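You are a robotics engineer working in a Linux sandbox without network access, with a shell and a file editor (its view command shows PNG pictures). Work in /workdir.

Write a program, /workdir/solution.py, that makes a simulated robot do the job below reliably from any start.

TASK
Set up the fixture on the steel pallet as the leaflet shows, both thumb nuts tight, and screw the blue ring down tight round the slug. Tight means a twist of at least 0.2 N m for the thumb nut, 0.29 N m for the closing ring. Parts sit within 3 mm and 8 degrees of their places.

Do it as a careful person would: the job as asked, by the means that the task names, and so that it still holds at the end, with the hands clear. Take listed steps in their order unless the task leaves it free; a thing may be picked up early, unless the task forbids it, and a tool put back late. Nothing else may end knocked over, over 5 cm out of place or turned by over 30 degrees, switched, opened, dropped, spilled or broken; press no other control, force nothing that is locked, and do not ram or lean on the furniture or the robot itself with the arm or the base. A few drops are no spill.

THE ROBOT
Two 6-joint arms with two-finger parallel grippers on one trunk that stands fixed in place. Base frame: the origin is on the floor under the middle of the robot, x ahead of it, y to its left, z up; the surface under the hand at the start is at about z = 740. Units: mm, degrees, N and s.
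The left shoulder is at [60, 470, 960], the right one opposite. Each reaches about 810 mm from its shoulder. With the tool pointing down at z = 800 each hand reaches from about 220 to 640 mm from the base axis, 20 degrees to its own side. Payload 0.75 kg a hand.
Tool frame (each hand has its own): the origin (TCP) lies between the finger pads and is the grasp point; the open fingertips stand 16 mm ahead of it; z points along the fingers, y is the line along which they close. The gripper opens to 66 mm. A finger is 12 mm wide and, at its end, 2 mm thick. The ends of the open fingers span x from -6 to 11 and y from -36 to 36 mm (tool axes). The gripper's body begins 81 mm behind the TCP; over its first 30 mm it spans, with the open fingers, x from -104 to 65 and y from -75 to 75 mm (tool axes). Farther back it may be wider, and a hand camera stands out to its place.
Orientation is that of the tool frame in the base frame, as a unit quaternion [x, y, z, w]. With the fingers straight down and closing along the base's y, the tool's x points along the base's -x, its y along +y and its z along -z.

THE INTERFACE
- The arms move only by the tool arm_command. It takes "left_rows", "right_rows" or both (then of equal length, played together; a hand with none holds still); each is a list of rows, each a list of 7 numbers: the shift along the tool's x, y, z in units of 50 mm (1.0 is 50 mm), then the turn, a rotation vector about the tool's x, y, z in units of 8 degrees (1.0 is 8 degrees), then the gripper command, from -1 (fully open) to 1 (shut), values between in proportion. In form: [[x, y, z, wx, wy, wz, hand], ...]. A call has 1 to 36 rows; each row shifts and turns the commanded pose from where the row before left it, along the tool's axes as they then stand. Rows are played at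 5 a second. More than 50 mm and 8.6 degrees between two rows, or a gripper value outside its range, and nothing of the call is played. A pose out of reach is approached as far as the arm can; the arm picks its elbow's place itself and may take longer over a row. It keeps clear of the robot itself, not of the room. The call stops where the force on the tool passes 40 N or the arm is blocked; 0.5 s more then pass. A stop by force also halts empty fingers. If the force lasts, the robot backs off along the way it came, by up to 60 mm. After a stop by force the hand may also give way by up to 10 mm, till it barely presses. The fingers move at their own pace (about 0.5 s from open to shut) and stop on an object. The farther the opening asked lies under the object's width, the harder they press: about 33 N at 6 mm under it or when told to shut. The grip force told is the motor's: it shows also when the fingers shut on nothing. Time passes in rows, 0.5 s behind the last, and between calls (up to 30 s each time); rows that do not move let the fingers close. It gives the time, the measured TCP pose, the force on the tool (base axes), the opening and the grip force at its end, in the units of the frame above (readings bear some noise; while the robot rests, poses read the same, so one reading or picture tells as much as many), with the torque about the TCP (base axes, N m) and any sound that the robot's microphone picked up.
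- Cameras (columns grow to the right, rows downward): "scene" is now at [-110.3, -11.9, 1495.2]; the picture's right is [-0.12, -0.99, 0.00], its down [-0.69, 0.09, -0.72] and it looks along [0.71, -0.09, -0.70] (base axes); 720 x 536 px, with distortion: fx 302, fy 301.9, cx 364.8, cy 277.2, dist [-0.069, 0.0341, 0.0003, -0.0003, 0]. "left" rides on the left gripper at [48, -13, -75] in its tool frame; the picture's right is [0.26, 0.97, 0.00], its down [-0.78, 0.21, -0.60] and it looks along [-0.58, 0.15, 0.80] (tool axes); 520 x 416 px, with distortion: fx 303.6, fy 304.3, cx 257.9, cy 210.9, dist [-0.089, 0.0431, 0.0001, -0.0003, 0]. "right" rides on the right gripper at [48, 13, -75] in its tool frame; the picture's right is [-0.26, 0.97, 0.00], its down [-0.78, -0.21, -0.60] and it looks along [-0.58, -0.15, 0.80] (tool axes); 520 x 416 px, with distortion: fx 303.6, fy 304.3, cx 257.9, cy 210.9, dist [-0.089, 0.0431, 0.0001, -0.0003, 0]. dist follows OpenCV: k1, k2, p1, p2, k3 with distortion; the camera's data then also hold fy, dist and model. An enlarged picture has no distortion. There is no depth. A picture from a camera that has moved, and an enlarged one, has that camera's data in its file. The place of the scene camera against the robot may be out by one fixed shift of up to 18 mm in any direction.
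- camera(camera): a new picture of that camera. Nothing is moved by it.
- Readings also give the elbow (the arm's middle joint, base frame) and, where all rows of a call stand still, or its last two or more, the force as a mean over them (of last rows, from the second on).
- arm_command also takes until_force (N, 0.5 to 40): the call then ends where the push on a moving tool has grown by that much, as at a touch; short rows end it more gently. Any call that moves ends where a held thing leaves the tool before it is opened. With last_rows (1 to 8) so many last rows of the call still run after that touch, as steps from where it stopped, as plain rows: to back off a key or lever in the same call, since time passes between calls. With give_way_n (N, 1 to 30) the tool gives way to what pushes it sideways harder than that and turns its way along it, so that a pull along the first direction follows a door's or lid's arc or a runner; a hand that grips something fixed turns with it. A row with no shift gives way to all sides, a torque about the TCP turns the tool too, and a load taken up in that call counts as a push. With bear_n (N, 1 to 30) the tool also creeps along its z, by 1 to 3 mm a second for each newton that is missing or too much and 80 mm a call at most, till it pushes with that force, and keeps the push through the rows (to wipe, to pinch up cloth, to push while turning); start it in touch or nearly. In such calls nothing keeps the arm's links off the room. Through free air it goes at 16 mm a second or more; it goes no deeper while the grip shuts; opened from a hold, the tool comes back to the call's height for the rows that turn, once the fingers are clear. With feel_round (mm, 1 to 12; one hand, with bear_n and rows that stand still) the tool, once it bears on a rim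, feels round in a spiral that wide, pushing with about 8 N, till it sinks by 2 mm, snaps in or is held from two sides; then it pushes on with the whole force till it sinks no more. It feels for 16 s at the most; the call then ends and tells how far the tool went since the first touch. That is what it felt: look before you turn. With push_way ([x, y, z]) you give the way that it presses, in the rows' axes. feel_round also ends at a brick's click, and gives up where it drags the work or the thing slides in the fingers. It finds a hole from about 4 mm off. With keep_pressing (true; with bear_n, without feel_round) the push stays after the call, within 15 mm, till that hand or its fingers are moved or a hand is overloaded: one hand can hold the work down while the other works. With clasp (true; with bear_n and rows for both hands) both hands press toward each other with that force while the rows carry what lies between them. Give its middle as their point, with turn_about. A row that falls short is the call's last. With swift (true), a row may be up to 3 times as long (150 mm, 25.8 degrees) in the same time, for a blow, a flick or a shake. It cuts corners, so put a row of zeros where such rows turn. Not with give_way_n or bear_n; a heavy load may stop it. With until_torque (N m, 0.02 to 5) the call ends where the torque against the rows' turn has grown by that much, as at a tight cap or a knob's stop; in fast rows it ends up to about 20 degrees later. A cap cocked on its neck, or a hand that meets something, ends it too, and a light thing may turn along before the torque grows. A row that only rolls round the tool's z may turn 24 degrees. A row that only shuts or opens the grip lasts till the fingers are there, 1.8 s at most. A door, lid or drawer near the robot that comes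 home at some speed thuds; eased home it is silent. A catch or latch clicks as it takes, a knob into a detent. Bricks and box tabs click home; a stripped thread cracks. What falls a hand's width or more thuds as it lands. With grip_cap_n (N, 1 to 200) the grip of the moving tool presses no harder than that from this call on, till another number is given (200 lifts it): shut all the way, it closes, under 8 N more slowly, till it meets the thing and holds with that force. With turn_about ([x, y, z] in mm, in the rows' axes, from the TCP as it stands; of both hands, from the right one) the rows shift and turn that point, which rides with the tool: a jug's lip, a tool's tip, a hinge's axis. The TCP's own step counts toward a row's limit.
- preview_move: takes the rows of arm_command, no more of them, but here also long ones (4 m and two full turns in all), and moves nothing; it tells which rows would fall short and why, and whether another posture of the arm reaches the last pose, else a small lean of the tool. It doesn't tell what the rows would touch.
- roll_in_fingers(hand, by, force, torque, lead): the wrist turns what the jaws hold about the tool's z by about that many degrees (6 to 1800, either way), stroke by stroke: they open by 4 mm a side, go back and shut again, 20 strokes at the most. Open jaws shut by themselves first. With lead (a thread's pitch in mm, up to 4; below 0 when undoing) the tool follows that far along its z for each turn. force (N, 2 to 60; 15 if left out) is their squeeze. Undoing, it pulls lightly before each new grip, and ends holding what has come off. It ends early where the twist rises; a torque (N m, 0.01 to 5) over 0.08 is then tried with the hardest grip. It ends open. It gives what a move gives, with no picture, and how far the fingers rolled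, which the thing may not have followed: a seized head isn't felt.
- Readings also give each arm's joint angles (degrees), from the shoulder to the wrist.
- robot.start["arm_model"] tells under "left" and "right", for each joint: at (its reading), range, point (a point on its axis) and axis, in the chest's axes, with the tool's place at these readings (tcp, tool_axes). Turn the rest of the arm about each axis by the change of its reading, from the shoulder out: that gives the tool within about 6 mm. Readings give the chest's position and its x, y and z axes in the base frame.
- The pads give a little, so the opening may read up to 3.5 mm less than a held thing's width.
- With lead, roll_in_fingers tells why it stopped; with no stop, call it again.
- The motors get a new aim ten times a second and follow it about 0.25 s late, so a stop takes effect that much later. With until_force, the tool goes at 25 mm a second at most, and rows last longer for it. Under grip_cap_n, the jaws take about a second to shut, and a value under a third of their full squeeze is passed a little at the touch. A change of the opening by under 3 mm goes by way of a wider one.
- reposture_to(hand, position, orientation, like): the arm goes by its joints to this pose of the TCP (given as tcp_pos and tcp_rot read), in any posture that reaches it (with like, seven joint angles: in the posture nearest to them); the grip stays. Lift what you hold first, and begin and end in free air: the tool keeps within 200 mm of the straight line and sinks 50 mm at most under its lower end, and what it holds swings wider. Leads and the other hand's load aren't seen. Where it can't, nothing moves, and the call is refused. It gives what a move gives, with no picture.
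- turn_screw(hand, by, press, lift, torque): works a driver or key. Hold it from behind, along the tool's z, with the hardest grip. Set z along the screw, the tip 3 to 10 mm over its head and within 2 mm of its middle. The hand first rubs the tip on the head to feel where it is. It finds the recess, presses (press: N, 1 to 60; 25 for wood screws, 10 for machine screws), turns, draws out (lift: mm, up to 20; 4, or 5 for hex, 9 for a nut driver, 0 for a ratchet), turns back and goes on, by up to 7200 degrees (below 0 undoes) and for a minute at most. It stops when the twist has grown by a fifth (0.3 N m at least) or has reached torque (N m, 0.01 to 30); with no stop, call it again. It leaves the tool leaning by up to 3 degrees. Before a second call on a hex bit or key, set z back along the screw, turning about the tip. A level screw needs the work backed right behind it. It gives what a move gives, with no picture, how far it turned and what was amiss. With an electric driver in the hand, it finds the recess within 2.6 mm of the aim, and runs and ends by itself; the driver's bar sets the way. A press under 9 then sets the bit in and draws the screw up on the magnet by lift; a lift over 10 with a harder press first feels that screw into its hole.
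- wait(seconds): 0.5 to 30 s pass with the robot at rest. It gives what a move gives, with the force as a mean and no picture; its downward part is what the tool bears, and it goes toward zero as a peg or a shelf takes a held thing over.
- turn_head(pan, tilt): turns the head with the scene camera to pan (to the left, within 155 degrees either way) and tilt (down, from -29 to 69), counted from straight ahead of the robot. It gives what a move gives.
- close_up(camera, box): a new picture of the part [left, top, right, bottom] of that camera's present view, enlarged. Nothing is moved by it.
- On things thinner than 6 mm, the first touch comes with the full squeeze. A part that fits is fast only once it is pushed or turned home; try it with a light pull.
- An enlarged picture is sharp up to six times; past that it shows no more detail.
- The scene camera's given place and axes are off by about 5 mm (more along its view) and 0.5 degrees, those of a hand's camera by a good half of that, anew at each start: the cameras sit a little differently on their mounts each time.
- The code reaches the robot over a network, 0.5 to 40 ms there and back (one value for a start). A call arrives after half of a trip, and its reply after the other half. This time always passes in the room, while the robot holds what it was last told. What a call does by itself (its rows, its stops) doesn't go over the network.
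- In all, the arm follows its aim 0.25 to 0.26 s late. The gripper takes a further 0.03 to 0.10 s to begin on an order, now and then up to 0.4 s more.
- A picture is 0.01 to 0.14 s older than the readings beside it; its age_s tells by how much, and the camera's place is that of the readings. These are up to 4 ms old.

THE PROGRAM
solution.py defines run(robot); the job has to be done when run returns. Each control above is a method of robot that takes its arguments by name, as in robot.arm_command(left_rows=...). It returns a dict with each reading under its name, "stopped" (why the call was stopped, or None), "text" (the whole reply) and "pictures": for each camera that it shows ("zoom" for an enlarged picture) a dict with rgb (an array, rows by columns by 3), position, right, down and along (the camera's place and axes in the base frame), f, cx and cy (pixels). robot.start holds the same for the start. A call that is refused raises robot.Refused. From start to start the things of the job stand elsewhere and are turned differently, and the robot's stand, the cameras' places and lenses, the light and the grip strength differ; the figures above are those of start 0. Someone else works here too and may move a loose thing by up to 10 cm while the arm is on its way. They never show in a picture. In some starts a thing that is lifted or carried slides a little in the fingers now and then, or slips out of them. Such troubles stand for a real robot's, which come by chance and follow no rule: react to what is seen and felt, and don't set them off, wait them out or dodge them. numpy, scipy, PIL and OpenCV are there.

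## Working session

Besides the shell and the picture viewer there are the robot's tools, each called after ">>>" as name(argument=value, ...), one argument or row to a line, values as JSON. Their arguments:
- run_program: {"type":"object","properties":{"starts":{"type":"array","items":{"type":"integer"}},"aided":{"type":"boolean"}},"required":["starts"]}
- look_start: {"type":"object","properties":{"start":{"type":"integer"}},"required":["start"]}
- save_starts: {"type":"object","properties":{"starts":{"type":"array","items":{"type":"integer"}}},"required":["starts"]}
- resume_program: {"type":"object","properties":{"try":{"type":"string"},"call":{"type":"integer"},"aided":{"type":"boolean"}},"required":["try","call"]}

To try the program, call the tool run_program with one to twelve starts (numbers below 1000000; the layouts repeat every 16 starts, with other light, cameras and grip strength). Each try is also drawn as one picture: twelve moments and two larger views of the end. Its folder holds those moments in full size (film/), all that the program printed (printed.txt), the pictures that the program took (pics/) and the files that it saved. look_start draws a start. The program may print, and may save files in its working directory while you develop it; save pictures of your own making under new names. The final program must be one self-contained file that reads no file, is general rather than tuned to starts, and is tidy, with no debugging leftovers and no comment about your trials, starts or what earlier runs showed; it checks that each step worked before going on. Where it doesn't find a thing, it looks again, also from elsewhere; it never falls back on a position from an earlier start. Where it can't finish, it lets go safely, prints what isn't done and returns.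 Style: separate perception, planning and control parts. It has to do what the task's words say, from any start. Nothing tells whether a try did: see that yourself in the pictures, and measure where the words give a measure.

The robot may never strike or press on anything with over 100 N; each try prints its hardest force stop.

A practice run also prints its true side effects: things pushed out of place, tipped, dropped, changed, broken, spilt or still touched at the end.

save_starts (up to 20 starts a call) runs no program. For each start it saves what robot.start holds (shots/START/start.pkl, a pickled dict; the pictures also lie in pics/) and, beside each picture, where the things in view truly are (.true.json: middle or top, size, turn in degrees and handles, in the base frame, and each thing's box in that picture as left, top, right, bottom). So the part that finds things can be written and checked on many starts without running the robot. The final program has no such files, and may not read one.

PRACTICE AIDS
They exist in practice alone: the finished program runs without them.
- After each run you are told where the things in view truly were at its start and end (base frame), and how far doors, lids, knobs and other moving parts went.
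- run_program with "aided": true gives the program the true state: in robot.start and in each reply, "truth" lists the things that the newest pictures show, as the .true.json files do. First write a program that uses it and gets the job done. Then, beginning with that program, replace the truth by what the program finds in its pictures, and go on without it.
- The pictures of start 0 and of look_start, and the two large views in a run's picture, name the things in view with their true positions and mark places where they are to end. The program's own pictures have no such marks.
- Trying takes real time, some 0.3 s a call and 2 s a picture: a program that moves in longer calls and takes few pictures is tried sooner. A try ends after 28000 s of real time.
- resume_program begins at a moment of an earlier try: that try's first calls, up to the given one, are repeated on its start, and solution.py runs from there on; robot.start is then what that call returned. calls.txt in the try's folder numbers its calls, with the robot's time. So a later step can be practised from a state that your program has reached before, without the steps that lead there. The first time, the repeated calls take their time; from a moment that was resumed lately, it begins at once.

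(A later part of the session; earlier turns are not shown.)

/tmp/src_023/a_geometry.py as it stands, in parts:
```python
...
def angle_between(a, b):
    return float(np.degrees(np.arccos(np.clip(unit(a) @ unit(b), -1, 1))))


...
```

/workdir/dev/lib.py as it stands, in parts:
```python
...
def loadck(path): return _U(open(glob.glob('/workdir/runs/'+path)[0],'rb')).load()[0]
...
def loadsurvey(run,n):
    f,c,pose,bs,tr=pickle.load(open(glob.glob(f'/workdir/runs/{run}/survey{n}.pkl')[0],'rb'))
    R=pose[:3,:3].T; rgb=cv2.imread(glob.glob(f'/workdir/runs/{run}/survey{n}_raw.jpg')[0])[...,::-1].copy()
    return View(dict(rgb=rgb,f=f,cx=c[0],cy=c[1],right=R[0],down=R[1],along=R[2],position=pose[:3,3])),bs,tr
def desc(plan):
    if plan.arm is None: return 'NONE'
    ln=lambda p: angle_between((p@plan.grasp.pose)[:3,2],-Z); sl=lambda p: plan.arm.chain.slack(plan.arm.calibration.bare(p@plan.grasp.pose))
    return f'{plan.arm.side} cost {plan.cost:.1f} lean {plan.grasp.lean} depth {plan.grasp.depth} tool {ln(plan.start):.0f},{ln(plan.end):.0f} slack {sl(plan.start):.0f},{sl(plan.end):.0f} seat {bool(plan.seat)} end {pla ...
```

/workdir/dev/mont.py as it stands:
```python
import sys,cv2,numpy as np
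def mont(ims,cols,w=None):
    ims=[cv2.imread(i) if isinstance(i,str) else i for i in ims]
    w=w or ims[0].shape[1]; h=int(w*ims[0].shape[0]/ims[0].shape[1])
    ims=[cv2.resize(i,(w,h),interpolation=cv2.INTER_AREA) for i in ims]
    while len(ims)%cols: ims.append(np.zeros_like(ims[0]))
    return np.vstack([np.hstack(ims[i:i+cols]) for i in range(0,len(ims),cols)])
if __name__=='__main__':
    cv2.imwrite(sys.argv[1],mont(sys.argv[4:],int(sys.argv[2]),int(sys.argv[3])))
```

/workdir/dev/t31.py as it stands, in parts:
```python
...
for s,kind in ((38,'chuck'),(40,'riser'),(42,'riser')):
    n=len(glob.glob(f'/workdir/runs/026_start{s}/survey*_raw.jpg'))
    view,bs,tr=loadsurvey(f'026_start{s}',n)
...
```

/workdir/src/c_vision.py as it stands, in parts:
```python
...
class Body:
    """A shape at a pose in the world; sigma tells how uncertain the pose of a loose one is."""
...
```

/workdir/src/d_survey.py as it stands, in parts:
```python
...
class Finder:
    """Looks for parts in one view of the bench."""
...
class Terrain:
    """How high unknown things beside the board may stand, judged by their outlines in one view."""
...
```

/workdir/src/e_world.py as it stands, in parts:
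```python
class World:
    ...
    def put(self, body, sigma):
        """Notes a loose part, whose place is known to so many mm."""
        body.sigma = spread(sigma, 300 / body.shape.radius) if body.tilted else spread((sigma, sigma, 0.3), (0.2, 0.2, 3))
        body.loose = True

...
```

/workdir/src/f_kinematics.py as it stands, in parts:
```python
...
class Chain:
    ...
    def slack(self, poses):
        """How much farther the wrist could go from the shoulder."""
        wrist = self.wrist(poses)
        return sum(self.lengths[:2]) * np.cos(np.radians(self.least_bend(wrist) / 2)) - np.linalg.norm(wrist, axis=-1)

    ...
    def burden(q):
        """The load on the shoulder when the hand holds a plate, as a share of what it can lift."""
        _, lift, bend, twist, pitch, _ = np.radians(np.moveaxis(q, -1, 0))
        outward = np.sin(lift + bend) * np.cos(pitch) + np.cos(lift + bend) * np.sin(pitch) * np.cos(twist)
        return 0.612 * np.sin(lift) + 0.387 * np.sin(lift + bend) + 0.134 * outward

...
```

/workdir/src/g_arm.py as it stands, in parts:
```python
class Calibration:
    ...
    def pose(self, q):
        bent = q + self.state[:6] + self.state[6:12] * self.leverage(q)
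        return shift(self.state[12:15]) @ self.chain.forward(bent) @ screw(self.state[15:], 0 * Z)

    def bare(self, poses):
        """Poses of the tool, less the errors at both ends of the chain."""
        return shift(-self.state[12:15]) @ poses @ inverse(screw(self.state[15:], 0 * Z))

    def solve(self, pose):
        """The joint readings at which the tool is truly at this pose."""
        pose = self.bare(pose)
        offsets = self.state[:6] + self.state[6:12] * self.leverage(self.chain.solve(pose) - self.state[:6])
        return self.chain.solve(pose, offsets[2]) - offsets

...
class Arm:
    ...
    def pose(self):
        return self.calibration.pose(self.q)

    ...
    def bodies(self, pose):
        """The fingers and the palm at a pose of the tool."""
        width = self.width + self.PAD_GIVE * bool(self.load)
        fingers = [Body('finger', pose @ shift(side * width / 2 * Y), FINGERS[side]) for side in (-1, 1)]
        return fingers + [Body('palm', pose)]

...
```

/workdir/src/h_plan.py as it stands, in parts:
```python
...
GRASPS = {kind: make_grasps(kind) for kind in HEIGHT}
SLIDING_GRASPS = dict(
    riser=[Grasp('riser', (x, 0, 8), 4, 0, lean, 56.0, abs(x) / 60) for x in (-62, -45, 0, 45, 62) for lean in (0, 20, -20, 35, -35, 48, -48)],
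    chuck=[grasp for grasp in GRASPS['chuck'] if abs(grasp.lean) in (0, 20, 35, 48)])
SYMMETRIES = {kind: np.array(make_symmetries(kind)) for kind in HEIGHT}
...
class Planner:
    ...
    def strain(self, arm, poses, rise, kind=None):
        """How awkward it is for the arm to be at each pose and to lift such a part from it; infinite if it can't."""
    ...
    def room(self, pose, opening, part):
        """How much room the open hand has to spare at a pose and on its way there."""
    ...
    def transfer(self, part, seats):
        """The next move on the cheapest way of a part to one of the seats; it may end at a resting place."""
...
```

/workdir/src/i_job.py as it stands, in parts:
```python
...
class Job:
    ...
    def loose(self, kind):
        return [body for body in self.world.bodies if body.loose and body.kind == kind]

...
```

View /workdir/v/a.png

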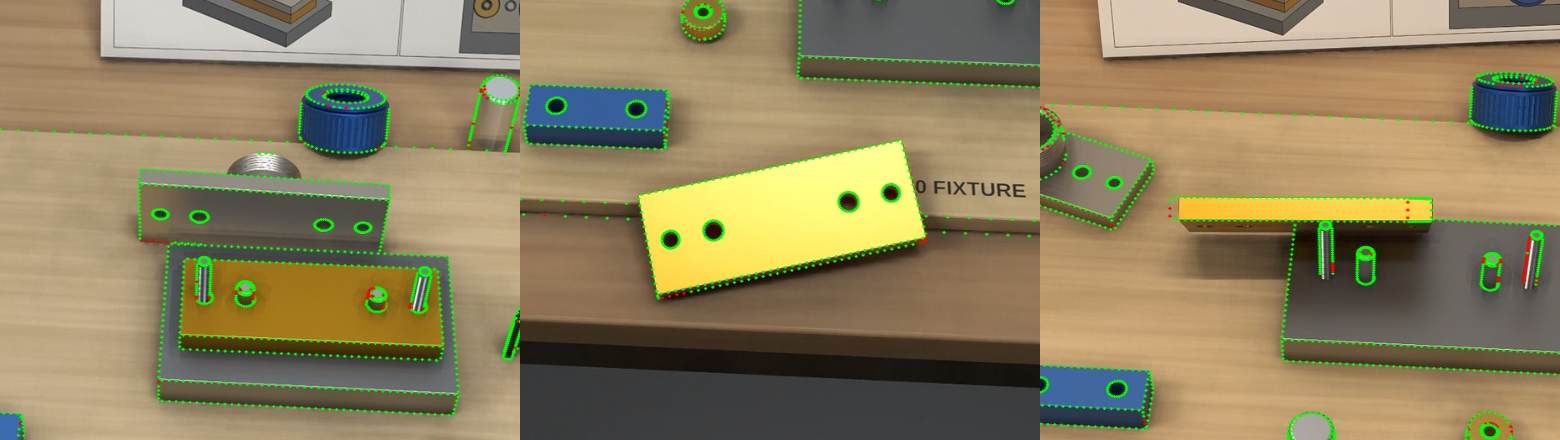

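```bash
cd /workdir; cat src/b_models.py; cat dev/t21.py; sed -n 1,140p src/d_survey.py
```

```text
# The kit. A part's origin is the middle of its foot and its z points up; a jaw's origin lies
# on the axis of its bore, with its back toward y.
BENCH_Z, BOARD_THICKNESS = 740.0, 18.0
BOARD_Z = BENCH_Z + BOARD_THICKNESS
BOARD_SIZE = np.array([539.0, 299.0])
PALLET_TOP, STUD_TOP, STUD_X, PIN_X = 22.0, 69.2, 62.0, 38.0
RISER_TOP, FLANGE_TOP, BOSS_TOP = 14.0, 12.0, 36.0
PIN_DEPTH, BORE_DEPTH, RING_Z = 16.0, 24.0, 60.0
HEIGHT = dict(pin=40.0, slug=58.0, nut=17.0, ring=30.0, jaw=38.0, riser=RISER_TOP, chuck=BOSS_TOP)
ROUND_KINDS, PLATES = ('pin', 'slug', 'nut', 'ring'), ('riser', 'chuck')
UP, DOWN, OUT, IN = (0, 1), (0, -1), (1, 0), (-1, 0)


def drill(shape, z, holes, face=UP):
    for (x, radius), sign in itertools.product(holes, (-1, 1)):
        shape.circle(radius, z, face, face, centre=(sign * x, 0), weight=1.5)


def make_pallet():
    shape = Shape()
    shape.slab(169.8, 99.8, 0, PALLET_TOP - 0.3)
    drill(shape, PALLET_TOP, [(PIN_X, 5.25)])
    for x in (-STUD_X, STUD_X):
        shape.tube(4.0, PALLET_TOP, STUD_TOP, centre=(x, 0), bevel=1.0)
        shape.barrel(3.85, PALLET_TOP + 1, STUD_TOP - 2, (x, 0), 0.6)
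        shape.circle(3.0, STUD_TOP, UP, (1, 1), (x, 0), 0.6)
    return shape


def make_plate(thickness):
    shape = Shape()
    shape.slab(149.7, 55.8, 0.2, thickness - 0.1)
    for z, face in ((thickness - 0.1, UP), (0.2, DOWN)):
        drill(shape, z, [(PIN_X, 5.43), (STUD_X, 4.78)], face)
    return shape


def make_chuck():
    shape = make_plate(FLANGE_TOP)
    shape.tube(23.0, FLANGE_TOP, BOSS_TOP, 18.5, bevel=1.3)
    shape.barrel(23.0, FLANGE_TOP + 8, BOSS_TOP - 2, weight=0.5)
    shape.circle(21.85, BOSS_TOP, UP, (1, 1), weight=0.8)
    shape.circle(19.65, BOSS_TOP, UP, (-1, 1), weight=0.6)
    shape.circle(18.45, BOSS_TOP - 1.2, IN, (-1, 1), weight=0.8)
    shape.circle(22.7, FLANGE_TOP, UP, OUT, weight=0.5, hollow=1)
    return shape


def make_rod(radius, length, chamfer, depth):
    shape = Shape()
    shape.tube(radius, 0, length, bevel=chamfer + 0.2)
    shape.skin = np.vstack([shape.skin, np.outer(np.arange(6, length - 4, 7), Z)])
    shape.barrel(radius, depth, length - depth, weight=0.7)
    for end, face, sign in ((length, UP, 1), (0, DOWN, -1)):
        shape.circle(radius - chamfer, end, face, (1, sign))
        shape.circle(radius, end - sign * depth, OUT, (1, sign), weight=0.7)
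    return shape


def make_nut():
    shape = Shape()
    shape.tube(13.0, 5.0, 17.0, 4.3, bevel=1.0)
    shape.tube(8.0, 0.0, 7.0, 4.3, bevel=1.0)
    shape.barrel(12.9, 6.0, 15.5)
    shape.barrel(8.0, 0.5, 4.5, weight=0.5)
    shape.circle(12.25, 17.0, UP, (1, 1))
    shape.circle(12.9, 5.7, DOWN, OUT)
    shape.circle(7.95, 0.4, DOWN, OUT, weight=0.7)
    for end, face, sign in ((17.0, UP, 1), (0.0, DOWN, -1)):
        shape.circle(5.04, end, face, (-1, sign))
        shape.circle(4.3, end - sign * 0.9, (-1, sign), (-1, sign), weight=0.7)
    return shape


def make_ring():
    shape = Shape()
    shape.tube(29.0, 0.0, 26.0, 23.3, bevel=1.3)
    shape.tube(27.0, 24.0, 30.0, 14.1, bevel=1.3)
    shape.barrel(29.0, 2.0, 24.0)
    shape.circle(25.85, 30.0, UP, (1, 1))
    shape.circle(14.8, 30.0, UP, (-1, 1))
    shape.circle(14.1, 29.0, IN, (-1, 1), weight=0.6)
    shape.circle(28.5, 0.5, OUT, DOWN)
    shape.circle(24.0, 0.0, DOWN, DOWN)
    return shape


def make_jaw():
    outer, inner, cut, top = 18.1, 13.0, 2.0, 38.0
    shape = Shape()
    shape.tube(outer, 0, top, inner, bevel=0.8, cut=cut)
    shape.barrel(outer, 1, top - 1, half_angle=83)
    for end, face, sign, bore in ((top, UP, 1, 14.55), (0.0, DOWN, -1, inner)):
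        shape.circle(outer, end - sign * 0.7, OUT, (1, sign), half_angle=83)
        shape.circle(outer - 0.75, end, face, (1, sign), half_angle=83, weight=0.3)
        shape.circle(bore, end, face, (-1, max(sign, 0)), half_angle=81)
    shape.circle(inner, top - 1.5, IN, (-1, 1), half_angle=81, weight=0.7)
    for sign in (-1, 1):
        far, near = (sign * np.sqrt(radius ** 2 - cut ** 2) for radius in (outer, inner))
        shape.line((far, cut, 1), (far, cut, top - 1), -Y, sign * X, step=2)
        shape.line((near, cut, 1), (near, cut, top - 2), -Y, -sign * X, 0.4, step=2)
        shape.line((near, cut, 0), (far - 0.7 * sign, cut, 0), -Y, -Z, step=1.5)
        shape.line((near + 1.5 * sign, cut, top), (far - 0.7 * sign, cut, top), -Y, Z, step=1.5)
    return shape


def make_board():
    shape = Shape()
    shape.slab(*BOARD_SIZE, -BOARD_THICKNESS, -0.5, 0.3, step=10)
    shape.deck = 0.0
    return shape


def make_holder():
    shape = Shape()
    shape.slab(79.8, 27.8, 0, 19.8)
    drill(shape, 19.8, [(23.0, 5.5)])
    return shape


def make_finger(side):
    """One finger in the tool's frame when the gripper is shut."""
    def section(z):
        back = 16.0 - z
        wide, inner, outer = 5.05 + 0.308 * back, 0.065 * back, 0.3 + 0.262 * back
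        return [np.array([2.55 + a * (wide - c), side * b, z])
                for a in (1, -1) for b, c in ((inner, 0), (outer, 0.06 * back))]

    shape, tip, waist = Shape(), section(16.0), section(-24.0)
    shape.hull(tip + section(-40.0), bevel=1.0, step=3)
    shape.hull(section(-36.0) + [(x, side * y, z) for x in (-22, 27) for y in (7.5, 30) for z in (-50, -81)], step=8)
    shape.line(tip[0], waist[0], -side * Y, unit((1, 0, 0.3)), step=1.5)
    shape.line(tip[2], waist[2], -side * Y, unit((-1, 0, 0.3)), step=1.5)
    shape.line(tip[1], waist[1], unit((0, side, 0.3)), unit((1, 0, 0.3)), step=1.5)
    shape.line(tip[0], tip[2], -side * Y, Z, 2.0, step=1.0)
    return shape


def make_palm():
    """The gripper's body with its cameras."""
    shape = Shape()
    shape.box((-28, -92, -125), (40, 92, -81), 12)
    shape.box((-110, -30, -175), (30, 30, -102), 12)
    shape.box((46, -30, -105), (70, 30, -68), 8)
    return shape


def trunk_distance(points):
    """How far points are from the robot's platform and the pedestals of its arms."""
    x, y, z = points.T
    return np.minimum(np.maximum(x - 180, z - 842), np.maximum(np.hypot(x - 60, np.abs(y) - 470) - 130, z - 1000))


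SHAPES = dict(pallet=make_pallet(), riser=make_plate(RISER_TOP), chuck=make_chuck(), nut=make_nut(),
              pin=make_rod(5.0, 40.0, 1.25, 1.4), slug=make_rod(12.5, 58.0, 1.4, 1.7), ring=make_ring(),
              jaw=make_jaw(), board=make_board(), holder=make_holder(), palm=make_palm())
FINGERS = {side: make_finger(side) for side in (-1, 1)}
from lib import *
class Fake:
    def __init__(s,st): s.start=st
def mk(s):
    st=pickle.load(open(f'/workdir/shots/{s}/start.pkl','rb'))
    job=Job(Fake(st)); w=job.world
    pose,bs=pickle.load(open(f'/tmp/world{s}.pkl','rb')); w.bodies=[Body(k,p) for k,p in bs]; w.pallet,w.board=w.bodies[:2]
    v=stitch(survey_views(s),1500); v.pose=pose
    for b in w.bodies:
        if b.kind in w.KIT: w.put(b,1.5)
    w.terrain=Terrain(Finder(v,w.board),w.bodies); job.groups=make_seats(w.pallet)
    return job
if __name__=='__main__':
  for s in map(int,sys.argv[1:]):
    job=mk(s); w=job.world; P=job.handler.planner; out=[]; t0=time.time()
    for seats in job.groups:
        for it in range(8):
            empty=[x for x in seats if not x.part]
            if not empty: break
            plan,part=min(((P.transfer(p,empty),p) for p in job.loose(seats[0].kind)),key=lambda e:e[0].cost)
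            if plan.arm is None: out.append(f'{part.kind}:NONE{part.middle.round()}'); [setattr(x,'part',1) for x in empty]; break
            ln=lambda p: angle_between((p@plan.grasp.pose)[:3,2],-Z)
            out.append(f'{part.kind}:{plan.arm.side[0]}{plan.cost:.1f}({ln(plan.start):.0f},{ln(plan.end):.0f})'+('>' if plan.seat is None else ''))
            part.pose=plan.end if plan.seat else settled(part,plan.end)
            if plan.end[2,2]<.999: out[-1]+=f't{angle_between(plan.end[:3,2],Z):.0f}'
            if plan.seat is not None:
                x=plan.seat; x.part=part; part.loose=False
                if x.twist:
                    a,g,ps=P.strokes(part); out.append(f'[{a.side[0]}{g.lean}/{len(ps)*5}]' if a else '[NOSTROKE]')
    print(s,f'{time.time()-t0:.0f}s',' '.join(out),flush=True)


def stitch(views, f):
    """One picture from several that were taken from the same place."""
    corners = np.vstack([(np.array([(4, 4), view.size - 5]) - view.centre) / view.f * f for view in views])
    low, high = corners.min(0), corners.max(0)
    grid = np.stack(np.meshgrid(*(np.arange(a, b) for a, b in zip(low, high))), -1)
    total, weights = np.zeros(grid.shape[:2] + (3,), np.float32), np.zeros(grid.shape[:2], np.float32)
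    for view in views:
        pixels = grid / f * view.f + view.centre
        weight = np.minimum(pixels, view.size - 1 - pixels).min(-1).clip(0, 12).astype(np.float32)
        colours = view.sample(cv2.GaussianBlur(view.rgb, (0, 0), 0.4 * view.f / f), pixels).astype(np.float32)
        shared = (weight > 0) & (weights > 0)
        if shared.any():
            colours *= np.median((total[shared] / weights[shared, None] + 1) / (colours[shared] + 1))
        total += colours * weight[..., None]
        weights += weight
    right, down, along = views[0].pose[:3, :3].T
    return View(dict(rgb=(total / weights.clip(1e-3)[..., None]).clip(0, 255).astype(np.uint8), f=f,
                     cx=-low[0], cy=-low[1], right=right, down=down, along=along, position=views[0].eye))


def blur(image, size):
    """A wide Gaussian blur, worked out on a smaller copy."""
    step = max(1.0, size / 3)
    small = cv2.resize(image, None, fx=1 / step, fy=1 / step, interpolation=cv2.INTER_AREA)
    return cv2.resize(cv2.GaussianBlur(small, (0, 0), size / step), image.shape[::-1], interpolation=cv2.INTER_CUBIC)


def colour_maps(view, wood):
    """How well each pixel has each colour of the kit, given the colour of the wood in that light."""
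    rgb = np.log((cv2.GaussianBlur(view.rgb, (0, 0), 0.8).astype(np.float32) + 4) / (wood + 4).astype(np.float32))
    light, cool, red = rgb.mean(2), rgb[..., 2] - rgb[..., 0], rgb[..., 0] - rgb[..., 1]

    def ramp(values, zero, one):
        return ((values - zero) / (one - zero)).clip(0, 1)

    return dict(blue=ramp(cool, 0.75, 1.1) * ramp(light, -2.4, -1.9),
                gold=ramp(cool, -0.3, -0.55) * ramp(light, -2.2, -1.7),
                black=ramp(light, -0.9, -1.3) * ramp(cool, 1.1, 0.8) * ramp(cool, -0.8, -0.5),
                steel=ramp(cool, 0.08, 0.2) * ramp(cool, 0.95, 0.7) * ramp(light, -1.3, -0.9) * ramp(red, 0.1, 0.04),
                paper=ramp(cool, 0.12, 0.25) * ramp(cool, 0.95, 0.7) * ramp(light, -0.05, 0.1),
                wood=ramp(np.abs(cool + 0.03), 0.3, 0.18) * ramp(light, -1.1, -0.8))


COLOUR = dict(pallet='steel', holder='blue', riser='gold', chuck='steel', ring='blue', slug='steel',
              jaw='black', nut='gold', pin='steel')
CLEAR_SCORE = dict(pallet=0.45, holder=0.7, riser=0.75, chuck=0.7, ring=0.66, slug=0.6, jaw=0.65, nut=0.7, pin=0.6)


def face_points(view, body, others):
    """Pixels of the body's skin that should show its own colour; bare metal shows it facing up."""
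    skin = body.skin
    if COLOUR[body.kind] == 'steel':
        skin = skin[body.distance(skin + 2.5 * Z) > 2.2]
    skin = skin[::max(1, len(skin) // 120)]
    if len(skin) and body.kind not in ('jaw', 'ring'):
        skin = skin + 0.12 * (skin.mean(0) - skin)
    for other in others:
        if other is not body and len(skin):
            skin = skin[~hidden(skin, view.eye, other)]
    return view.project(skin)[0]


def colour_share(view, colours, body, others):
    pixels = face_points(view, body, others)
    pixels = pixels[view.contains(pixels)]
    return float(view.sample(colours[COLOUR[body.kind]], pixels[None]).mean()) if len(pixels) > 2 else 0.0


def stances(kind, level):
    """Ways that a part may rest, as turns about its middle: the plain ones first, then ever odder ones."""
    if kind in ROUND_KINDS:
        rod = kind in ('pin', 'slug')
        tilts = ((0,), (90,), (70,), (25, 48)) if rod else ((0,), (18, 34, 48, 180), (65, 90, 115, 135, 155), ())
        steps = {0: 1, 180: 1, 90: 18 if rod else 24}
        yaws = lambda tilt: np.linspace(0, 180 if rod and tilt == 90 else 360, steps.get(tilt, 16), endpoint=False)
        return [turn(Z, yaw) @ turn(Y, tilt) for tilt in tilts[level] for yaw in yaws(tilt)]
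    if kind == 'jaw':
        tilts = ([turn(X, 0)], [turn(X, 90), turn(X, -90)],
                 [turn(X, 180)] + [turn(X, -90) @ turn(Z, roll) for roll in (-35, 35)],
                 [turn(heading(way), tilt) for tilt in (30, 62, 118, 150) for way in range(0, 360, 45)])[level]
        return [turn(Z, yaw) @ tilt for tilt in tilts for yaw in range(0, 360, 15 if level < 3 else 24)]
    tilts = ([turn(X, 0)], [turn(axis, sign * angle) for axis, angle in ((Y, 12), (X, 22)) for sign in (-1, 1)],
             [turn(X, 90), turn(X, -90), turn(X, 38), turn(X, -38), turn(X, 160), turn(X, -160)],
             [turn(Y, pitch) @ turn(X, roll) for pitch in (-28, -14, 14, 28) for roll in (-50, -25, 0, 25, 50)])[level]
    return [turn(Z, yaw) @ tilt for tilt in tilts for yaw in range(0, 180, 5 if level < 3 else 8)]


def grounds_among(bodies):
    return [body for body in bodies if body.shape.deck is not None and body.axis[2] > 0.999]


def ground_levels(points, grounds):
    """The height of the bench or of the highest of the grounds under each point."""
    floor = np.full(len(points), BENCH_Z)
    for ground in grounds:
        local = carry(inverse(ground.pose), points)
        local[:, 2] = ground.shape.deck - 4
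        inside = ground.shape.solids[0].distance(local) < -0.8
        floor = np.where(inside, np.maximum(floor, ground.pose[2, 3] + ground.shape.deck), floor)
    return floor


def rest_height(body, grounds):
    """How far a body is above where it would first touch the ground."""
    skin = body.skin
    return float((skin[:, 2] - ground_levels(skin, grounds)).min())


def rest_poses(body, eye, grounds):
    """The places along the line of sight where a body could rest: on a ground or beside it."""
    way = unit(body.middle - eye)
    way = way / -way[2]
    start = shift(way * (body.skin[:, 2].min() - BENCH_Z)) @ body.pose
    lifts = np.arange(0.0, 46.0, 2.0)
    heights = np.array([rest_height(body.at(shift(-way * lift) @ start), grounds) for lift in lifts])
    free = heights > -1.5
    firsts = np.flatnonzero(free & ~np.r_[False, free[:-1]])
    poses = [shift(-way * (lifts[i] - heights[i] * (heights[i] < 2.5))) @ start for i in firsts]
    return poses or [body.pose]


def overlap(body, others):
    """How deep a body lies in any of the others."""
    skin = body.skin
    near = [other for other in others if other is not body
            and norm(other.middle - body.middle) < other.shape.radius + body.shape.radius]
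    return max([0.0] + [-min(other.distance(skin).min(), body.distance(other.skin).min()) for other in near])


def cover(view, bodies):
    """A mask of the pixels that the bodies take up."""
    mask = np.zeros(view.rgb.shape[:2], np.uint8)
    for body in bodies:
        for solid in body.shape.solids:
            skin = body.shape.skin[solid.distance(body.shape.skin) < 0.5]
            pixels = view.project(carry(body.pose, skin))[0].clip(-5000, 5000)
            cv2.fillConvexPoly(mask, cv2.convexHull(pixels.round().astype(np.int32)), 1)
    return mask
```

```bash
cd /workdir; sed -n 140,342p src/d_survey.py; cat src/a_geometry.py
```

```text
    return mask


class Finder:
    """Looks for parts in one view of the bench."""

    def __init__(self, view, board=None, refuted=()):
        self.view, self.board, self.refuted = view, board, refuted
        self.scale = view.f / norm(view.on_level(view.size / 2, BOARD_Z) - view.eye)
        self.colours = colour_maps(view, self.wood_colour())
        self.paper = self.printed_sheets()
        self.bench = self.bench_top()
        self.claimed = np.zeros(view.rgb.shape[:2], np.float32)

    def wood_colour(self):
        grid = np.stack(np.meshgrid(np.linspace(-1, 1, 40), np.linspace(-1, 1, 24)), -1).reshape(-1, 2)
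        if self.board:
            pixels = self.view.project(carry(self.board.pose, np.c_[grid * (BOARD_SIZE / 2 - 15), 0 * grid[:, 0]]))[0]
        else:
            pixels = self.view.size / 2 * (1 + 0.6 * grid)
        return np.median(self.view.sample(self.view.rgb, pixels[None])[0], axis=0)

    def printed_sheets(self):
        """A mask of the leaflets, whose pictures look like parts."""
        sheets = np.zeros(self.view.rgb.shape[:2], np.uint8)
        white = cv2.morphologyEx((self.colours['paper'] > 0.5).astype(np.uint8), cv2.MORPH_CLOSE, np.ones((5, 5)))
        for contour in cv2.findContours(white, cv2.RETR_EXTERNAL, cv2.CHAIN_APPROX_SIMPLE)[0]:
            if cv2.contourArea(contour) > (50 * self.scale) ** 2 and contour[:, 0, 1].min() < 0.06 * self.view.size[1]:
                cv2.fillConvexPoly(sheets, cv2.convexHull(contour), 1)
        return sheets

    def bench_top(self):
        """A mask of the bench, with all that stands on it."""
        wood = (np.maximum(self.colours['wood'], self.colours['gold']) > 0.5).astype(np.uint8)
        wood = cv2.morphologyEx(cv2.morphologyEx(wood, cv2.MORPH_OPEN, np.ones((3, 3))), cv2.MORPH_CLOSE, np.ones((7, 7)))
        contour = max(cv2.findContours(wood, cv2.RETR_EXTERNAL, cv2.CHAIN_APPROX_SIMPLE)[0], key=cv2.contourArea)
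        return cv2.fillConvexPoly(np.zeros_like(wood), cv2.convexHull(contour), 1)

    def off_board(self, points):
        if not self.board:
            return np.zeros(len(points))
        return (np.abs(carry(inverse(self.board.pose), points)[:, :2]) - BOARD_SIZE / 2).max(1).clip(0)

    def spots(self, kind, known, count=5):
        """Points round which the part's colour gathers and no known thing accounts for it."""
        taken = cover(self.view, [body for body in known if body.kind != 'board'])
        colour = self.colours[COLOUR[kind]] * cv2.erode(self.bench & ~(taken | self.paper), np.ones((5, 5)))
        size = dict(nut=7, jaw=11, ring=16, holder=16).get(kind, 24) * self.scale
        mass = blur(colour, size) - 0.8 * blur(colour, 2.5 * size)
        rows, columns = np.nonzero((mass >= cv2.dilate(mass, np.ones((int(2 * size) + 1,) * 2))) & (mass > 0.04))
        points = self.view.on_level(np.stack([columns, rows], 1), BOARD_Z + 10)
        return points[np.argsort(-mass[rows, columns] / (1 + (self.off_board(points) / 70) ** 2))][:count]

    def grid(self, step):
        """Points all over the bench near the board. Polished rods mirror the wood and make no spots."""
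        half = BOARD_SIZE / 2 + 110
        xy = np.stack(np.meshgrid(*(np.arange(-h, h + step / 2, step) for h in half)), -1).reshape(-1, 2)
        points = carry(self.board.pose, np.c_[xy, np.full(len(xy), 10.0)])
        return points[self.view.contains(self.view.project(points)[0], 10)]

    def credit(self, body, known):
        """How believable a pose is by its colour and its place, from 0 to 1."""
        foot = self.view.project(body.middle * (1, 1, 0) + Z * body.skin[:, 2].min())[0][None, None]
        if self.view.sample(self.paper, foot).any() or overlap(body, known) > 12:
            return 0.0
        colour = colour_share(self.view, self.colours, body, known)
        if body.kind == 'chuck' and abs(body.axis[2]) < 0.95:  # tilted steel mirrors the wood
            colour = max(colour, 0.45)
        far = np.clip((self.off_board(body.middle[None])[0] - 45) / 40, 0, 1)
        pixels = Trace(self.view, body).pixels
        borrowed = self.view.sample(self.claimed, pixels[None]).mean() if len(pixels) else 0.0
        doubts = sum(other.kind == body.kind and norm(other.middle - body.middle) < 8
                     and abs(other.axis @ body.axis) > 0.97 for other in self.refuted)
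        doubts += body.skin[:, 2].min() > BOARD_Z + 10
        return min(1.0, 0.45 + 0.8 * colour) * (1 - 0.25 * far) * min(1.0, 1.15 - 0.7 * borrowed) * 0.8 ** doubts

    def guesses(self, kind, level, known):
        """Rough poses of a part, the likeliest first."""
        view, shape, rod = self.view, SHAPES[kind], kind in ('pin', 'slug')
        points, reach = (self.grid(90), 52) if rod else (self.spots(kind, known), 8 + 0.4 * shape.radius)
        result = []
        for point, stance in itertools.product(points, stances(kind, level)):
            body, way = Body(kind, shift(point) @ stance @ shift(-shape.middle)), unit(point - view.eye)
            body.pose = shift(way / way[2] * (BOARD_Z - 10 * (level > 0) - body.skin[:, 2].min())) @ body.pose
            cell = 0.9 + shape.radius / 70
            for score, move in best_shifts(view, [body], [], reach, 5 if rod and not level else 2, cell):
                result.append((score, body.at(shift(levelled(move, way)) @ body.pose)))
        result = sorted(result, key=lambda entry: -entry[0])[:120]
        result = sorted([(score * self.credit(body, known), body) for score, body in result], key=lambda entry: -entry[0])
        chosen = []
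        for score, body in result:
            if score and sum(norm(body.middle - other.middle) < 15 for other in chosen) < (6 if level else 2):
                chosen.append(body)
        return chosen[:12]

    def refine(self, rough, level, known):
        """Fits a rough pose, keeping the part on its ground; gives the best score and body."""
        view, best = self.view, (0.0, rough)
        grounds = grounds_among(known)
        tilt = 0.05 if level == 0 else 10
        for pose in rest_poses(rough, view.eye, grounds):
            body = rough.at(pose)
            for rounds in (WIDE[:3], FINE):
                fit([view], [body], [Freedom([body], body.middle, spread((6, 6, 0.1), (tilt, tilt, 8)))], known, rounds)
                body.pose = min(rest_poses(body, view.eye, grounds), key=lambda p: gap(p, body.pose)[0])
            share, visible = agreement([view], body, known)
            score = share * visible / (0.75 + 0.25 * visible) * self.credit(body, known) * (overlap(body, known) < 3.5)
            best = max(best, (score - 0.03 * level, body), key=lambda entry: entry[0])
        return best

    def polish(self, best, level, known):
        """Tries the fit again from poses round the best one."""
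        for axis, angle in itertools.product((X, Y, Z), (-1, 1)):
            body = best[1]
            rough = body.at(turn(body.pose[:3, :3] @ axis, angle * 250 / body.shape.radius, body.middle) @ body.pose)
            best = max(best, self.refine(rough, level, known), key=lambda entry: entry[0])
        return best

    def find_in(self, seat, known):
        """The likeliest pose of a part in the guide of a seat, with its score."""
        view, best = self.view, (0.0, None)
        for height in np.arange(0, seat.entry + 3, 4.0):
            body = Body(seat.kind, shift(height * Z) @ seat.pose)
            fit([view], [body], [Freedom([body], body.middle, spread((0.4, 0.4, 2.5), 1.0))], known)
            colour = colour_share(view, self.colours, body, known)
            best = max(best, (agreement([view], body, known)[0] * min(1.0, 0.3 + colour), body), key=lambda entry: entry[0])
        return best

    def find(self, kind, known):
        """The likeliest pose of a part of this kind that is not among the known things, with its score."""
        best, sure = (0.0, None), CLEAR_SCORE[kind]
        self.claimed[:] = 0
        for body in known:
            for pixel in Trace(self.view, body, known).pixels:
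                cv2.circle(self.claimed, tuple(pixel.round().astype(int)), round(1.5 * self.scale), 1.0, -1)
        for level in range(4):
            found = (0.0, None)
            for rough in self.guesses(kind, level, known):
                found = max(found, self.refine(rough, level, known), key=lambda entry: entry[0])
                if found[0] > sure + 0.06:
                    break
            if level and found[0] > max(0.3, best[0] - 0.15):
                found = self.polish(found, level, known)
            best = max(best, found, key=lambda entry: entry[0])
            if best[0] > sure - 0.15 * (level == 2):
                break
        return best


def locate_kit(view):
    """Finds the pallet and the board, and corrects the view's pose by their known sizes."""
    finder, start, best = Finder(view), view.pose, (0.0,)
    for rough in finder.guesses('pallet', 0, [])[:4]:
        for climb in (0, 14, -14):
            view.pose = shift(Z * climb) @ start
            pixel = finder.view.project(shift(Z * climb)[:3, 3] + rough.middle)[0]
            middle = view.on_level(pixel, BOARD_Z + rough.shape.middle[2])
            pallet = rough.at(shift(middle - rough.middle) @ rough.pose)
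            fit([view], [pallet], [Freedom([pallet], middle, spread((6, 6, 0.01), (0.01, 0.01, 5)))])
            board = Body('board', pallet.pose)
            move = best_shifts(view, [board], [pallet], 45, cell_mm=2.0)[0][1]
            board.pose = shift(view.on_level(view.project(board.pose[:3, 3] + move)[0], BOARD_Z) * (1, 1, 0)
                               - board.pose[:3, 3] * (1, 1, 0)) @ board.pose
            freedoms = [Freedom([body], body.middle, spread((15, 15, 0.01), (0.01, 0.01, 2))) for body in (pallet, board)]
            freedoms.append(Freedom([view], view.eye, spread((0.01, 0.01, 12), (0.4, 0.4, 0.01))))
            fit([view], [pallet, board], freedoms, [pallet], ((4, 4),) + WIDE)
            score = min(agreement([view], body, [pallet])[0] for body in (pallet, board))
            best = max(best, (score, view.pose, pallet, board), key=lambda entry: entry[0])
        if best[0] > 0.65:
            break
    view.pose = best[1] if best[0] else start
    return best[2:] if best[0] > 0.45 else None


class Terrain:
    """How high unknown things beside the board may stand, judged by their outlines in one view."""

    CELL = 5.0

    def __init__(self, finder, known):
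        view, colours = finder.view, finder.colours
        strange = (np.maximum(colours['wood'], colours['gold']) < 0.4) & (cv2.erode(finder.bench, np.ones((15, 15))) > 0)
        strange = (strange | (finder.paper > 0)) & (cv2.dilate(cover(view, known), np.ones((9, 9))) == 0)
        strange = cv2.morphologyEx(strange.astype(np.uint8), cv2.MORPH_OPEN, np.ones((3, 3)))
        gap_px = int(14 * finder.scale)
        strange = cv2.morphologyEx(strange, cv2.MORPH_CLOSE, np.ones((gap_px, 3)))
        self.corner = finder.board.middle[:2] - 480
        xy = self.corner + self.CELL * np.stack(np.meshgrid(np.arange(192), np.arange(192), indexing='ij'), -1)
        feet = view.project(np.dstack([xy, np.full(xy.shape[:2], BENCH_Z)]))[0]
        rising = view.contains(feet)
        self.heights = np.zeros(xy.shape[:2], np.float32)
        for height in range(0, 280, 6):
            pixels = view.project(np.dstack([xy, np.full(xy.shape[:2], BENCH_Z + height)]))[0]
            rising &= view.sample(strange, pixels) > 0
            self.heights[rising] = height + 6
        tall = cv2.dilate(self.heights * (self.heights > 14), np.ones((3, 3)))
        inward = cv2.distanceTransform((tall > 0).astype(np.uint8), cv2.DIST_L2, 3) * self.CELL
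        self.heights = BENCH_Z + np.minimum(tall, 10 + 3.5 * inward)

    def clearance(self, points):
        cells = ((points[:, :2] - self.corner) / self.CELL).round().astype(int).clip(0, 191)
        heights = self.heights[cells[:, 0], cells[:, 1]]
        return (points[:, 2] - heights) * np.where(heights > BENCH_Z, 0.6, 1.0)
"""Builds the slug fixture on the steel pallet with two soft arms.

The file has five parts: geometry (poses and part models), perception (fitting the
models to pictures), control (driving the arms), planning (grasps and paths) and the
job itself. Lengths are in mm, angles in degrees unless a name says otherwise.
"""
import functools
import itertools

import cv2
import numpy as np
from scipy.spatial import ConvexHull
from scipy.spatial.transform import Rotation


class Setback(Exception):
    """A step did not work."""


# =====================================================================================
# GEOMETRY
# =====================================================================================

X, Y, Z = np.eye(3)


def unit(v):
    v = np.asarray(v, float)
    return v / np.maximum(np.linalg.norm(v, axis=-1, keepdims=True), 1e-12)


def norm(v):
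    return float(np.linalg.norm(v))


def frame(rotation=None, origin=(0, 0, 0)):
    pose = np.eye(4)
    if rotation is not None:
        pose[:3, :3] = rotation
    pose[:3, 3] = origin
    return pose


def shift(x, y=None, z=None):
    return frame(origin=x if y is None else (x, y, z))


def turn(axis, angle, about=(0, 0, 0)):
    rotation = cv2.Rodrigues(unit(axis) * np.radians(angle))[0]
    return frame(rotation, np.asarray(about) - rotation @ about)


def inverse(pose):
    return frame(pose[:3, :3].T, -pose[:3, :3].T @ pose[:3, 3])


def carry(pose, points):
    return np.asarray(points) @ pose[:3, :3].T + pose[:3, 3]


def screw(twist, about):
    """The motion of a twist (shift, rotation vector in radians) about a point."""
    rotation = cv2.Rodrigues(np.asarray(twist[3:], float))[0]
    return frame(rotation, about + twist[:3] - rotation @ about)


def twist_to(start, end):
    """The twist about the origin of start that takes start to end."""
    rotation = Rotation.from_matrix(end[:3, :3] @ start[:3, :3].T)
    return np.concatenate([end[:3, 3] - start[:3, 3], rotation.as_rotvec()])


def between(start, end, share):
    return screw(share * twist_to(start, end), start[:3, 3]) @ start


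def gap(start, end):
    """Distance and angle between two poses."""
    twist = twist_to(start, end)
    return norm(twist[:3]), np.degrees(norm(twist[3:]))


def angle_between(a, b):
    return float(np.degrees(np.arccos(np.clip(unit(a) @ unit(b), -1, 1))))


def swing(a, b, about=(0, 0, 0)):
    """The smallest turn that takes direction a to direction b."""
    axis = np.cross(a, b)
    if norm(axis) < 1e-9:
        axis = np.cross(a, X if abs(unit(a)[0]) < 0.9 else Y)
    return turn(axis, angle_between(a, b), about)


def bearing(v):
    return float(np.degrees(np.arctan2(v[1], v[0])))


def heading(angle):
    return np.array([np.cos(np.radians(angle)), np.sin(np.radians(angle)), 0.0])


def wrapped(angle, period=360.0):
    return (angle + period / 2) % period - period / 2


def spread(shift_mm, turn_deg):
    """Standard deviations of a twist, from one or three numbers for each half."""
    return np.concatenate([np.broadcast_to(shift_mm, 3), np.radians(np.broadcast_to(turn_deg, 3))])


class Solid:
    """A convex piece, bounded by planes and perhaps by an upright cylinder, perhaps bored."""

    def __init__(self, normals, offsets, bevel=0.4, centre=(0, 0), outer=None, inner=None):
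        self.normals, self.offsets = np.array(normals, float), np.array(offsets, float)
        self.bevel, self.centre, self.outer, self.inner = bevel, np.array(centre, float), outer, inner

    def distance(self, points):
        """A lower bound of the distance from the piece, below zero inside."""
        result = (points @ self.normals.T - self.offsets).max(-1)
        if self.outer:
            radius = np.linalg.norm(points[..., :2] - self.centre, axis=-1)
            result = np.maximum(result, radius - self.outer)
            if self.inner:
                result = np.maximum(result, self.inner - radius)
        return result

    def _within(self, starts, ways, radius):
        rel = starts[:, :2] - self.centre
        a = np.maximum((ways[:, :2] ** 2).sum(1), 1e-9)
        b = (rel * ways[:, :2]).sum(1)
        root = np.sqrt(np.maximum(b * b - a * ((rel ** 2).sum(1) - radius ** 2), 0))
        return (-b - root) / a, (-b + root) / a

    def blocks(self, starts, eye, grow):
        """Which of the points the piece, grown by so much, hides from the eye."""
        ways = eye - starts
        slope = ways @ self.normals.T
        slope[np.abs(slope) < 1e-9] = 1e-9
        hit = (self.offsets + grow - starts @ self.normals.T) / slope
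        enter = np.where(slope < 0, hit, 0).max(1).clip(0)
        leave = np.where(slope > 0, hit, 1).min(1).clip(None, 1)
        if self.outer:
            first, last = self._within(starts, ways, self.outer + grow)
            enter, leave = np.maximum(enter, first), np.minimum(leave, last)
        length = leave - enter
        if self.inner:
            first, last = self._within(starts, ways, self.inner - grow)
            length = length - (np.minimum(leave, last) - np.maximum(enter, first)).clip(0)
        return length > 1e-6


class Shape:
    """A rigid thing: solids that fill it, points on its skin and edges that cameras see.

    An edge point is a row of place, tangent, the normals of its two faces, a weight and a
    flag for hollow edges, which show only where both faces do.
    """

    def __init__(self):
        self.solids, self.barrels, self.deck = [], [], None
        self.edges = np.zeros((0, 14))
        self.skin = np.zeros((0, 3))

    @property
    def middle(self):
        return (self.skin.min(0) + self.skin.max(0)) / 2

    @property
    def radius(self):
        return norm(self.skin.max(0) - self.skin.min(0)) / 2

    def _add_edges(self, points, tangents, face_a, face_b, weight, hollow):
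        columns = [np.broadcast_to(c, points.shape) for c in (points, tangents, face_a, face_b)]
        extra = np.tile([weight, hollow], (len(points), 1))
        self.edges = np.vstack([self.edges, np.hstack(columns + [extra])])

    def line(self, start, end, face_a, face_b, weight=1.0, step=2.5):
        start, end = np.array(start, float), np.array(end, float)
        count = int(np.clip(round(norm(end - start) / step), 2, 45))
        shares = (np.arange(count)[:, None] + 0.5) / count
        self._add_edges(start + shares * (end - start), unit(end - start), face_a, face_b, weight, 0)

    def circle(self, radius, z, face_a, face_b, centre=(0, 0), weight=1.0, hollow=0, half_angle=180):
        """A level circle or arc; faces are given by their (outward, upward) normals."""
        count = int(np.clip(round(radius * 1.6), 24, 48) * half_angle / 180)
        angles = np.radians(((np.arange(count) + 0.5) / count * 2 - 1) * half_angle + 90)
        out = np.stack([np.cos(angles), np.sin(angles), np.zeros(count)], 1)
        faces = [unit(out * face[0] + Z * face[1]) for face in (face_a, face_b)]
        self._add_edges(out * radius + (*centre, z), np.cross(Z, out), *faces, weight, hollow)

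    def barrel(self, radius, low, high, centre=(0, 0), weight=1.0, half_angle=180):
        """A round wall, whose outline depends on where it is seen from."""
        self.barrels.append((radius, low, high, np.array(centre, float), weight, half_angle))

    def tube(self, outer, low, high, inner=None, centre=(0, 0), bevel=0.4, cut=None):
        """A round solid; with cut, only its part beyond that y."""
        normals, offsets = [Z, -Z], [high, -low]
        if cut is not None:
            normals, offsets = normals + [-Y], offsets + [-cut]
        self.solids.append(Solid(normals, offsets, bevel, centre, outer, inner))
        levels = np.linspace(low, high, int((high - low) / 5) + 2)
        rings = [(outer, z) for z in levels]
        rings += [(r, z) for r in np.arange(inner or 0.1, outer - 2, 5) for z in (low, high)]
        for radius, z in rings:
            angles = np.linspace(0, 2 * np.pi, max(int(radius * 0.4 + 1) * 4, 8), endpoint=False)
            points = np.stack([np.cos(angles), np.sin(angles), 0 * angles], 1) * radius + (*centre, z)
            if cut is not None:
                points[:, 1] = np.maximum(points[:, 1], cut)
            self.skin = np.vstack([self.skin, points])

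    def hull(self, corners, bevel=0.4, step=5.0):
        """A convex solid round the given corners."""
        corners = np.array(corners, float)
        hull = ConvexHull(corners)
        planes = np.unique(hull.equations.round(6), axis=0)
        self.solids.append(Solid(planes[:, :3], -planes[:, 3], bevel))
        skin = [corners]
        for a, b, c in corners[hull.simplices]:
            count = int(max(norm(b - a), norm(c - a), norm(c - b)) / step) + 1
            i, j = np.triu_indices(count + 1)
            skin.append(a + np.outer(i / count, b - a) + np.outer((count - j) / count, c - a))
        skin = np.vstack(skin)
        keep = np.unique(np.round(skin / step), axis=0, return_index=True)[1]
        self.skin = np.vstack([self.skin, corners, skin[keep]])

    def box(self, low, high, step=5.0):
        self.hull(list(itertools.product(*zip(low, high))), step=step)

    def slab(self, length, width, low, high, foot_weight=0.4, step=5.0):
        """A box on the origin with its edges."""
        half = np.array([length / 2, width / 2, 0])
        self.box(-half + Z * low, half + Z * high, step)
        self.deck = high
        for side, along in ((X, Y), (Y, -X), (-X, -Y), (-Y, X)):
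            start, end = (side - along) * half, (side + along) * half
            self.line(start + Z * high, end + Z * high, Z, side, step=step * 0.8)
            self.line(start + Z * low, end + Z * low, -Z, side, foot_weight, step * 0.8)
            self.line(end + Z * low, end + Z * high, side, along, foot_weight, step * 0.8)

    def outline(self, eye):
        """Points, tangents and weights of the edges that face an eye given in the shape's frame."""
        to_eye = unit(eye - self.edges[:, :3])
        sees_a = (to_eye * self.edges[:, 6:9]).sum(1) > 0.05
        sees_b = (to_eye * self.edges[:, 9:12]).sum(1) > 0.05
        shown = self.edges[np.where(self.edges[:, 13] > 0, sees_a & sees_b, sees_a | sees_b)]
        rows = [shown[:, [0, 1, 2, 3, 4, 5, 12]]]
        for radius, low, high, centre, weight, half_angle in self.barrels:
            away = eye[:2] - centre
            if norm(away) < radius * 1.05:
                continue
            count = max(int((high - low) / 2), 3)
            levels = low + (np.arange(count) + 0.5) / count * (high - low)
            for sign in (-1, 1):
                angle = bearing(away) + sign * np.degrees(np.arccos(radius / norm(away)))
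                if abs(wrapped(angle - 90)) <= half_angle:
                    x, y = centre + radius * heading(angle)[:2]
                    rows.append([[x, y, z, 0, 0, 1, weight] for z in levels])
        rows = np.vstack(rows)
        for solid in self.solids:
            rows = rows[~solid.blocks(rows[:, :3], eye, -solid.bevel)]
        return rows[:, :3], rows[:, 3:6], rows[:, 6]

    def distance(self, points):
        return np.min([solid.distance(points) for solid in self.solids], axis=0)
```

```bash
cd /workdir; cat > dev/t32.py <<'E'
from lib import *
def rebuild(run,kind,n=None):
    job=loadck(f'{run}/ck_{kind}_*.pkl'); w=job.world
    n=n or len(glob.glob(f'/workdir/runs/{run}/survey*_raw.jpg'))
    view,bs,tr=loadsurvey(run,n)
    w.pallet.pose=bs[0][1]; w.bodies=w.bodies[:2]
    for k,p,l in bs[2:]:
        b=Body(k,p); w.bodies.append(b)
        if l: w.put(b,1.5)
    w.terrain=Terrain(Finder(view,w.board),w.bodies)
    return job,[g for g in job.groups if g[0].kind==kind][0]
if __name__=='__main__':
  for s,kind in ((38,'chuck'),(40,'riser'),(42,'riser')):
    job,seats=rebuild(f'026_start{s}',kind); P=job.handler.planner; part=job.loose(kind)[0]
    rows=[]
    for arm in job.link.arms:
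        for g in GRASPS[kind]+SLIDING_GRASPS[kind]:
            for sp in SYMMETRIES[kind]:
                t=part.pose@sp@g.pose
                lean=angle_between(t[:3,2],-Z)
                if lean<55:
                    rows.append((float(P.strain(arm,t,18,kind)),float(P.strain(arm,t,18)),P.room(t,g.opening,part),arm.side,g.lean,g.depth,lean,float(arm.chain.slack(arm.calibration.bare(t))),float(arm.chain.burden(arm.chain.solve(t))),arm.chain.solve(t).round()))
    print(s,len(rows))
    for r in sorted(rows,key=lambda r:(not np.isfinite(r[1]),-r[2]))[:8]: print('  ',*[f'{x:.2f}' if isinstance(x,float) else x for x in r])
    t0=time.time(); print(desc(P.transfer(part,seats)),time.time()-t0)
E
cd dev; python3 t32.py
```

```text
38 196
   1.55 0.73 14.17 right 90 7 15.40 20.42 0.98 [  43.   70.   34.   11.   64. -140.]
   2.08 0.53 14.14 right -90 7 15.40 14.52 0.98 [42. 71. 32. 11. 65. 40.]
   inf 1.63 7.95 left 90 7 29.74 9.83 1.00 [-42.  73.  33. -26.  55. 151.]
   inf 1.43 7.91 left -90 7 29.74 5.17 1.01 [-42.  74.  31. -26.  56. -29.]
   1.08 1.08 7.71 right 90 7 30.35 51.00 0.94 [  39.   64.   52.   30.   47. -158.]
   0.44 0.44 7.68 right -90 7 30.35 45.28 0.95 [39. 64. 50. 30. 48. 23.]
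   3.61 2.10 6.91 right 75 7 32.70 6.17 0.99 [  36.   77.   26.   34.   73. -156.]
   3.39 1.13 2.82 left -90 7 44.72 23.95 0.98 [-38.  70.  46. -51.  45.  -5.]
NONE 2.199873685836792
40 284
   0.21 0.21 -0.99 right 0 4 17.65 137.81 0.75 [ 65.  47.  85. -24.  43. -22.]
   0.43 0.43 -2.31 right 20 4 29.61 74.34 0.81 [ 70.  58.  66. -29.  70. -18.]
   0.21 0.21 -2.36 left 0 4 17.65 24.25 0.95 [-71.  69.  40.  18.  66.  -2.]
   0.80 0.80 -2.36 right 0 4 17.65 145.40 0.75 [ 65.  46.  86. -24.  43. 157.]
   0.43 0.43 -3.61 right 20 4 29.61 60.09 0.84 [ 71.  61.  61. -28.  73. -18.]
   0.19 0.19 -3.83 right -20 5.50 22.86 141.17 0.78 [ 64.  48.  87.  -6.  23. -39.]
   0.21 0.21 -3.92 right 0 4 17.65 124.30 0.77 [ 67.  49.  81. -23.  45. -22.]
   0.16 0.16 -4.07 left 0 4 17.65 40.95 0.92 [-71.  65.  49.  19.  62.  -4.]
NONE 2.05020809173584
42 176
   inf inf 13.29 left 20 4 45.83 -164.94 0.88 [-43.  77.  25. -16. 121.  66.]
   inf inf 13.29 right 20 4 45.83 -105.20 0.93 [ 37.  77.  24.  40. 101. 149.]
   inf inf 13.27 left -20 4 45.83 -163.09 0.88 [ -43.   77.   24.  -16.  122. -113.]
   inf inf 13.27 right -20 4 45.83 -108.66 0.93 [ 37.  77.  24.  40. 101. -31.]
   inf inf 12.60 left 35 4 48.15 -181.08 0.87 [-47.  77.  25.  -2. 125.  71.]
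   inf inf 12.60 right 35 4 48.15 -56.58 0.96 [ 35.  77.  25.  47.  89. 148.]
   inf inf 12.56 left 0 4 48.51 -133.46 0.90 [ -38.   77.   25.  -32.  114. -117.]
   inf inf 12.56 right 0 4 48.51 -169.14 0.89 [ 41.  77.  25.  30. 116. -32.]
NONE 1.750340223312378
```

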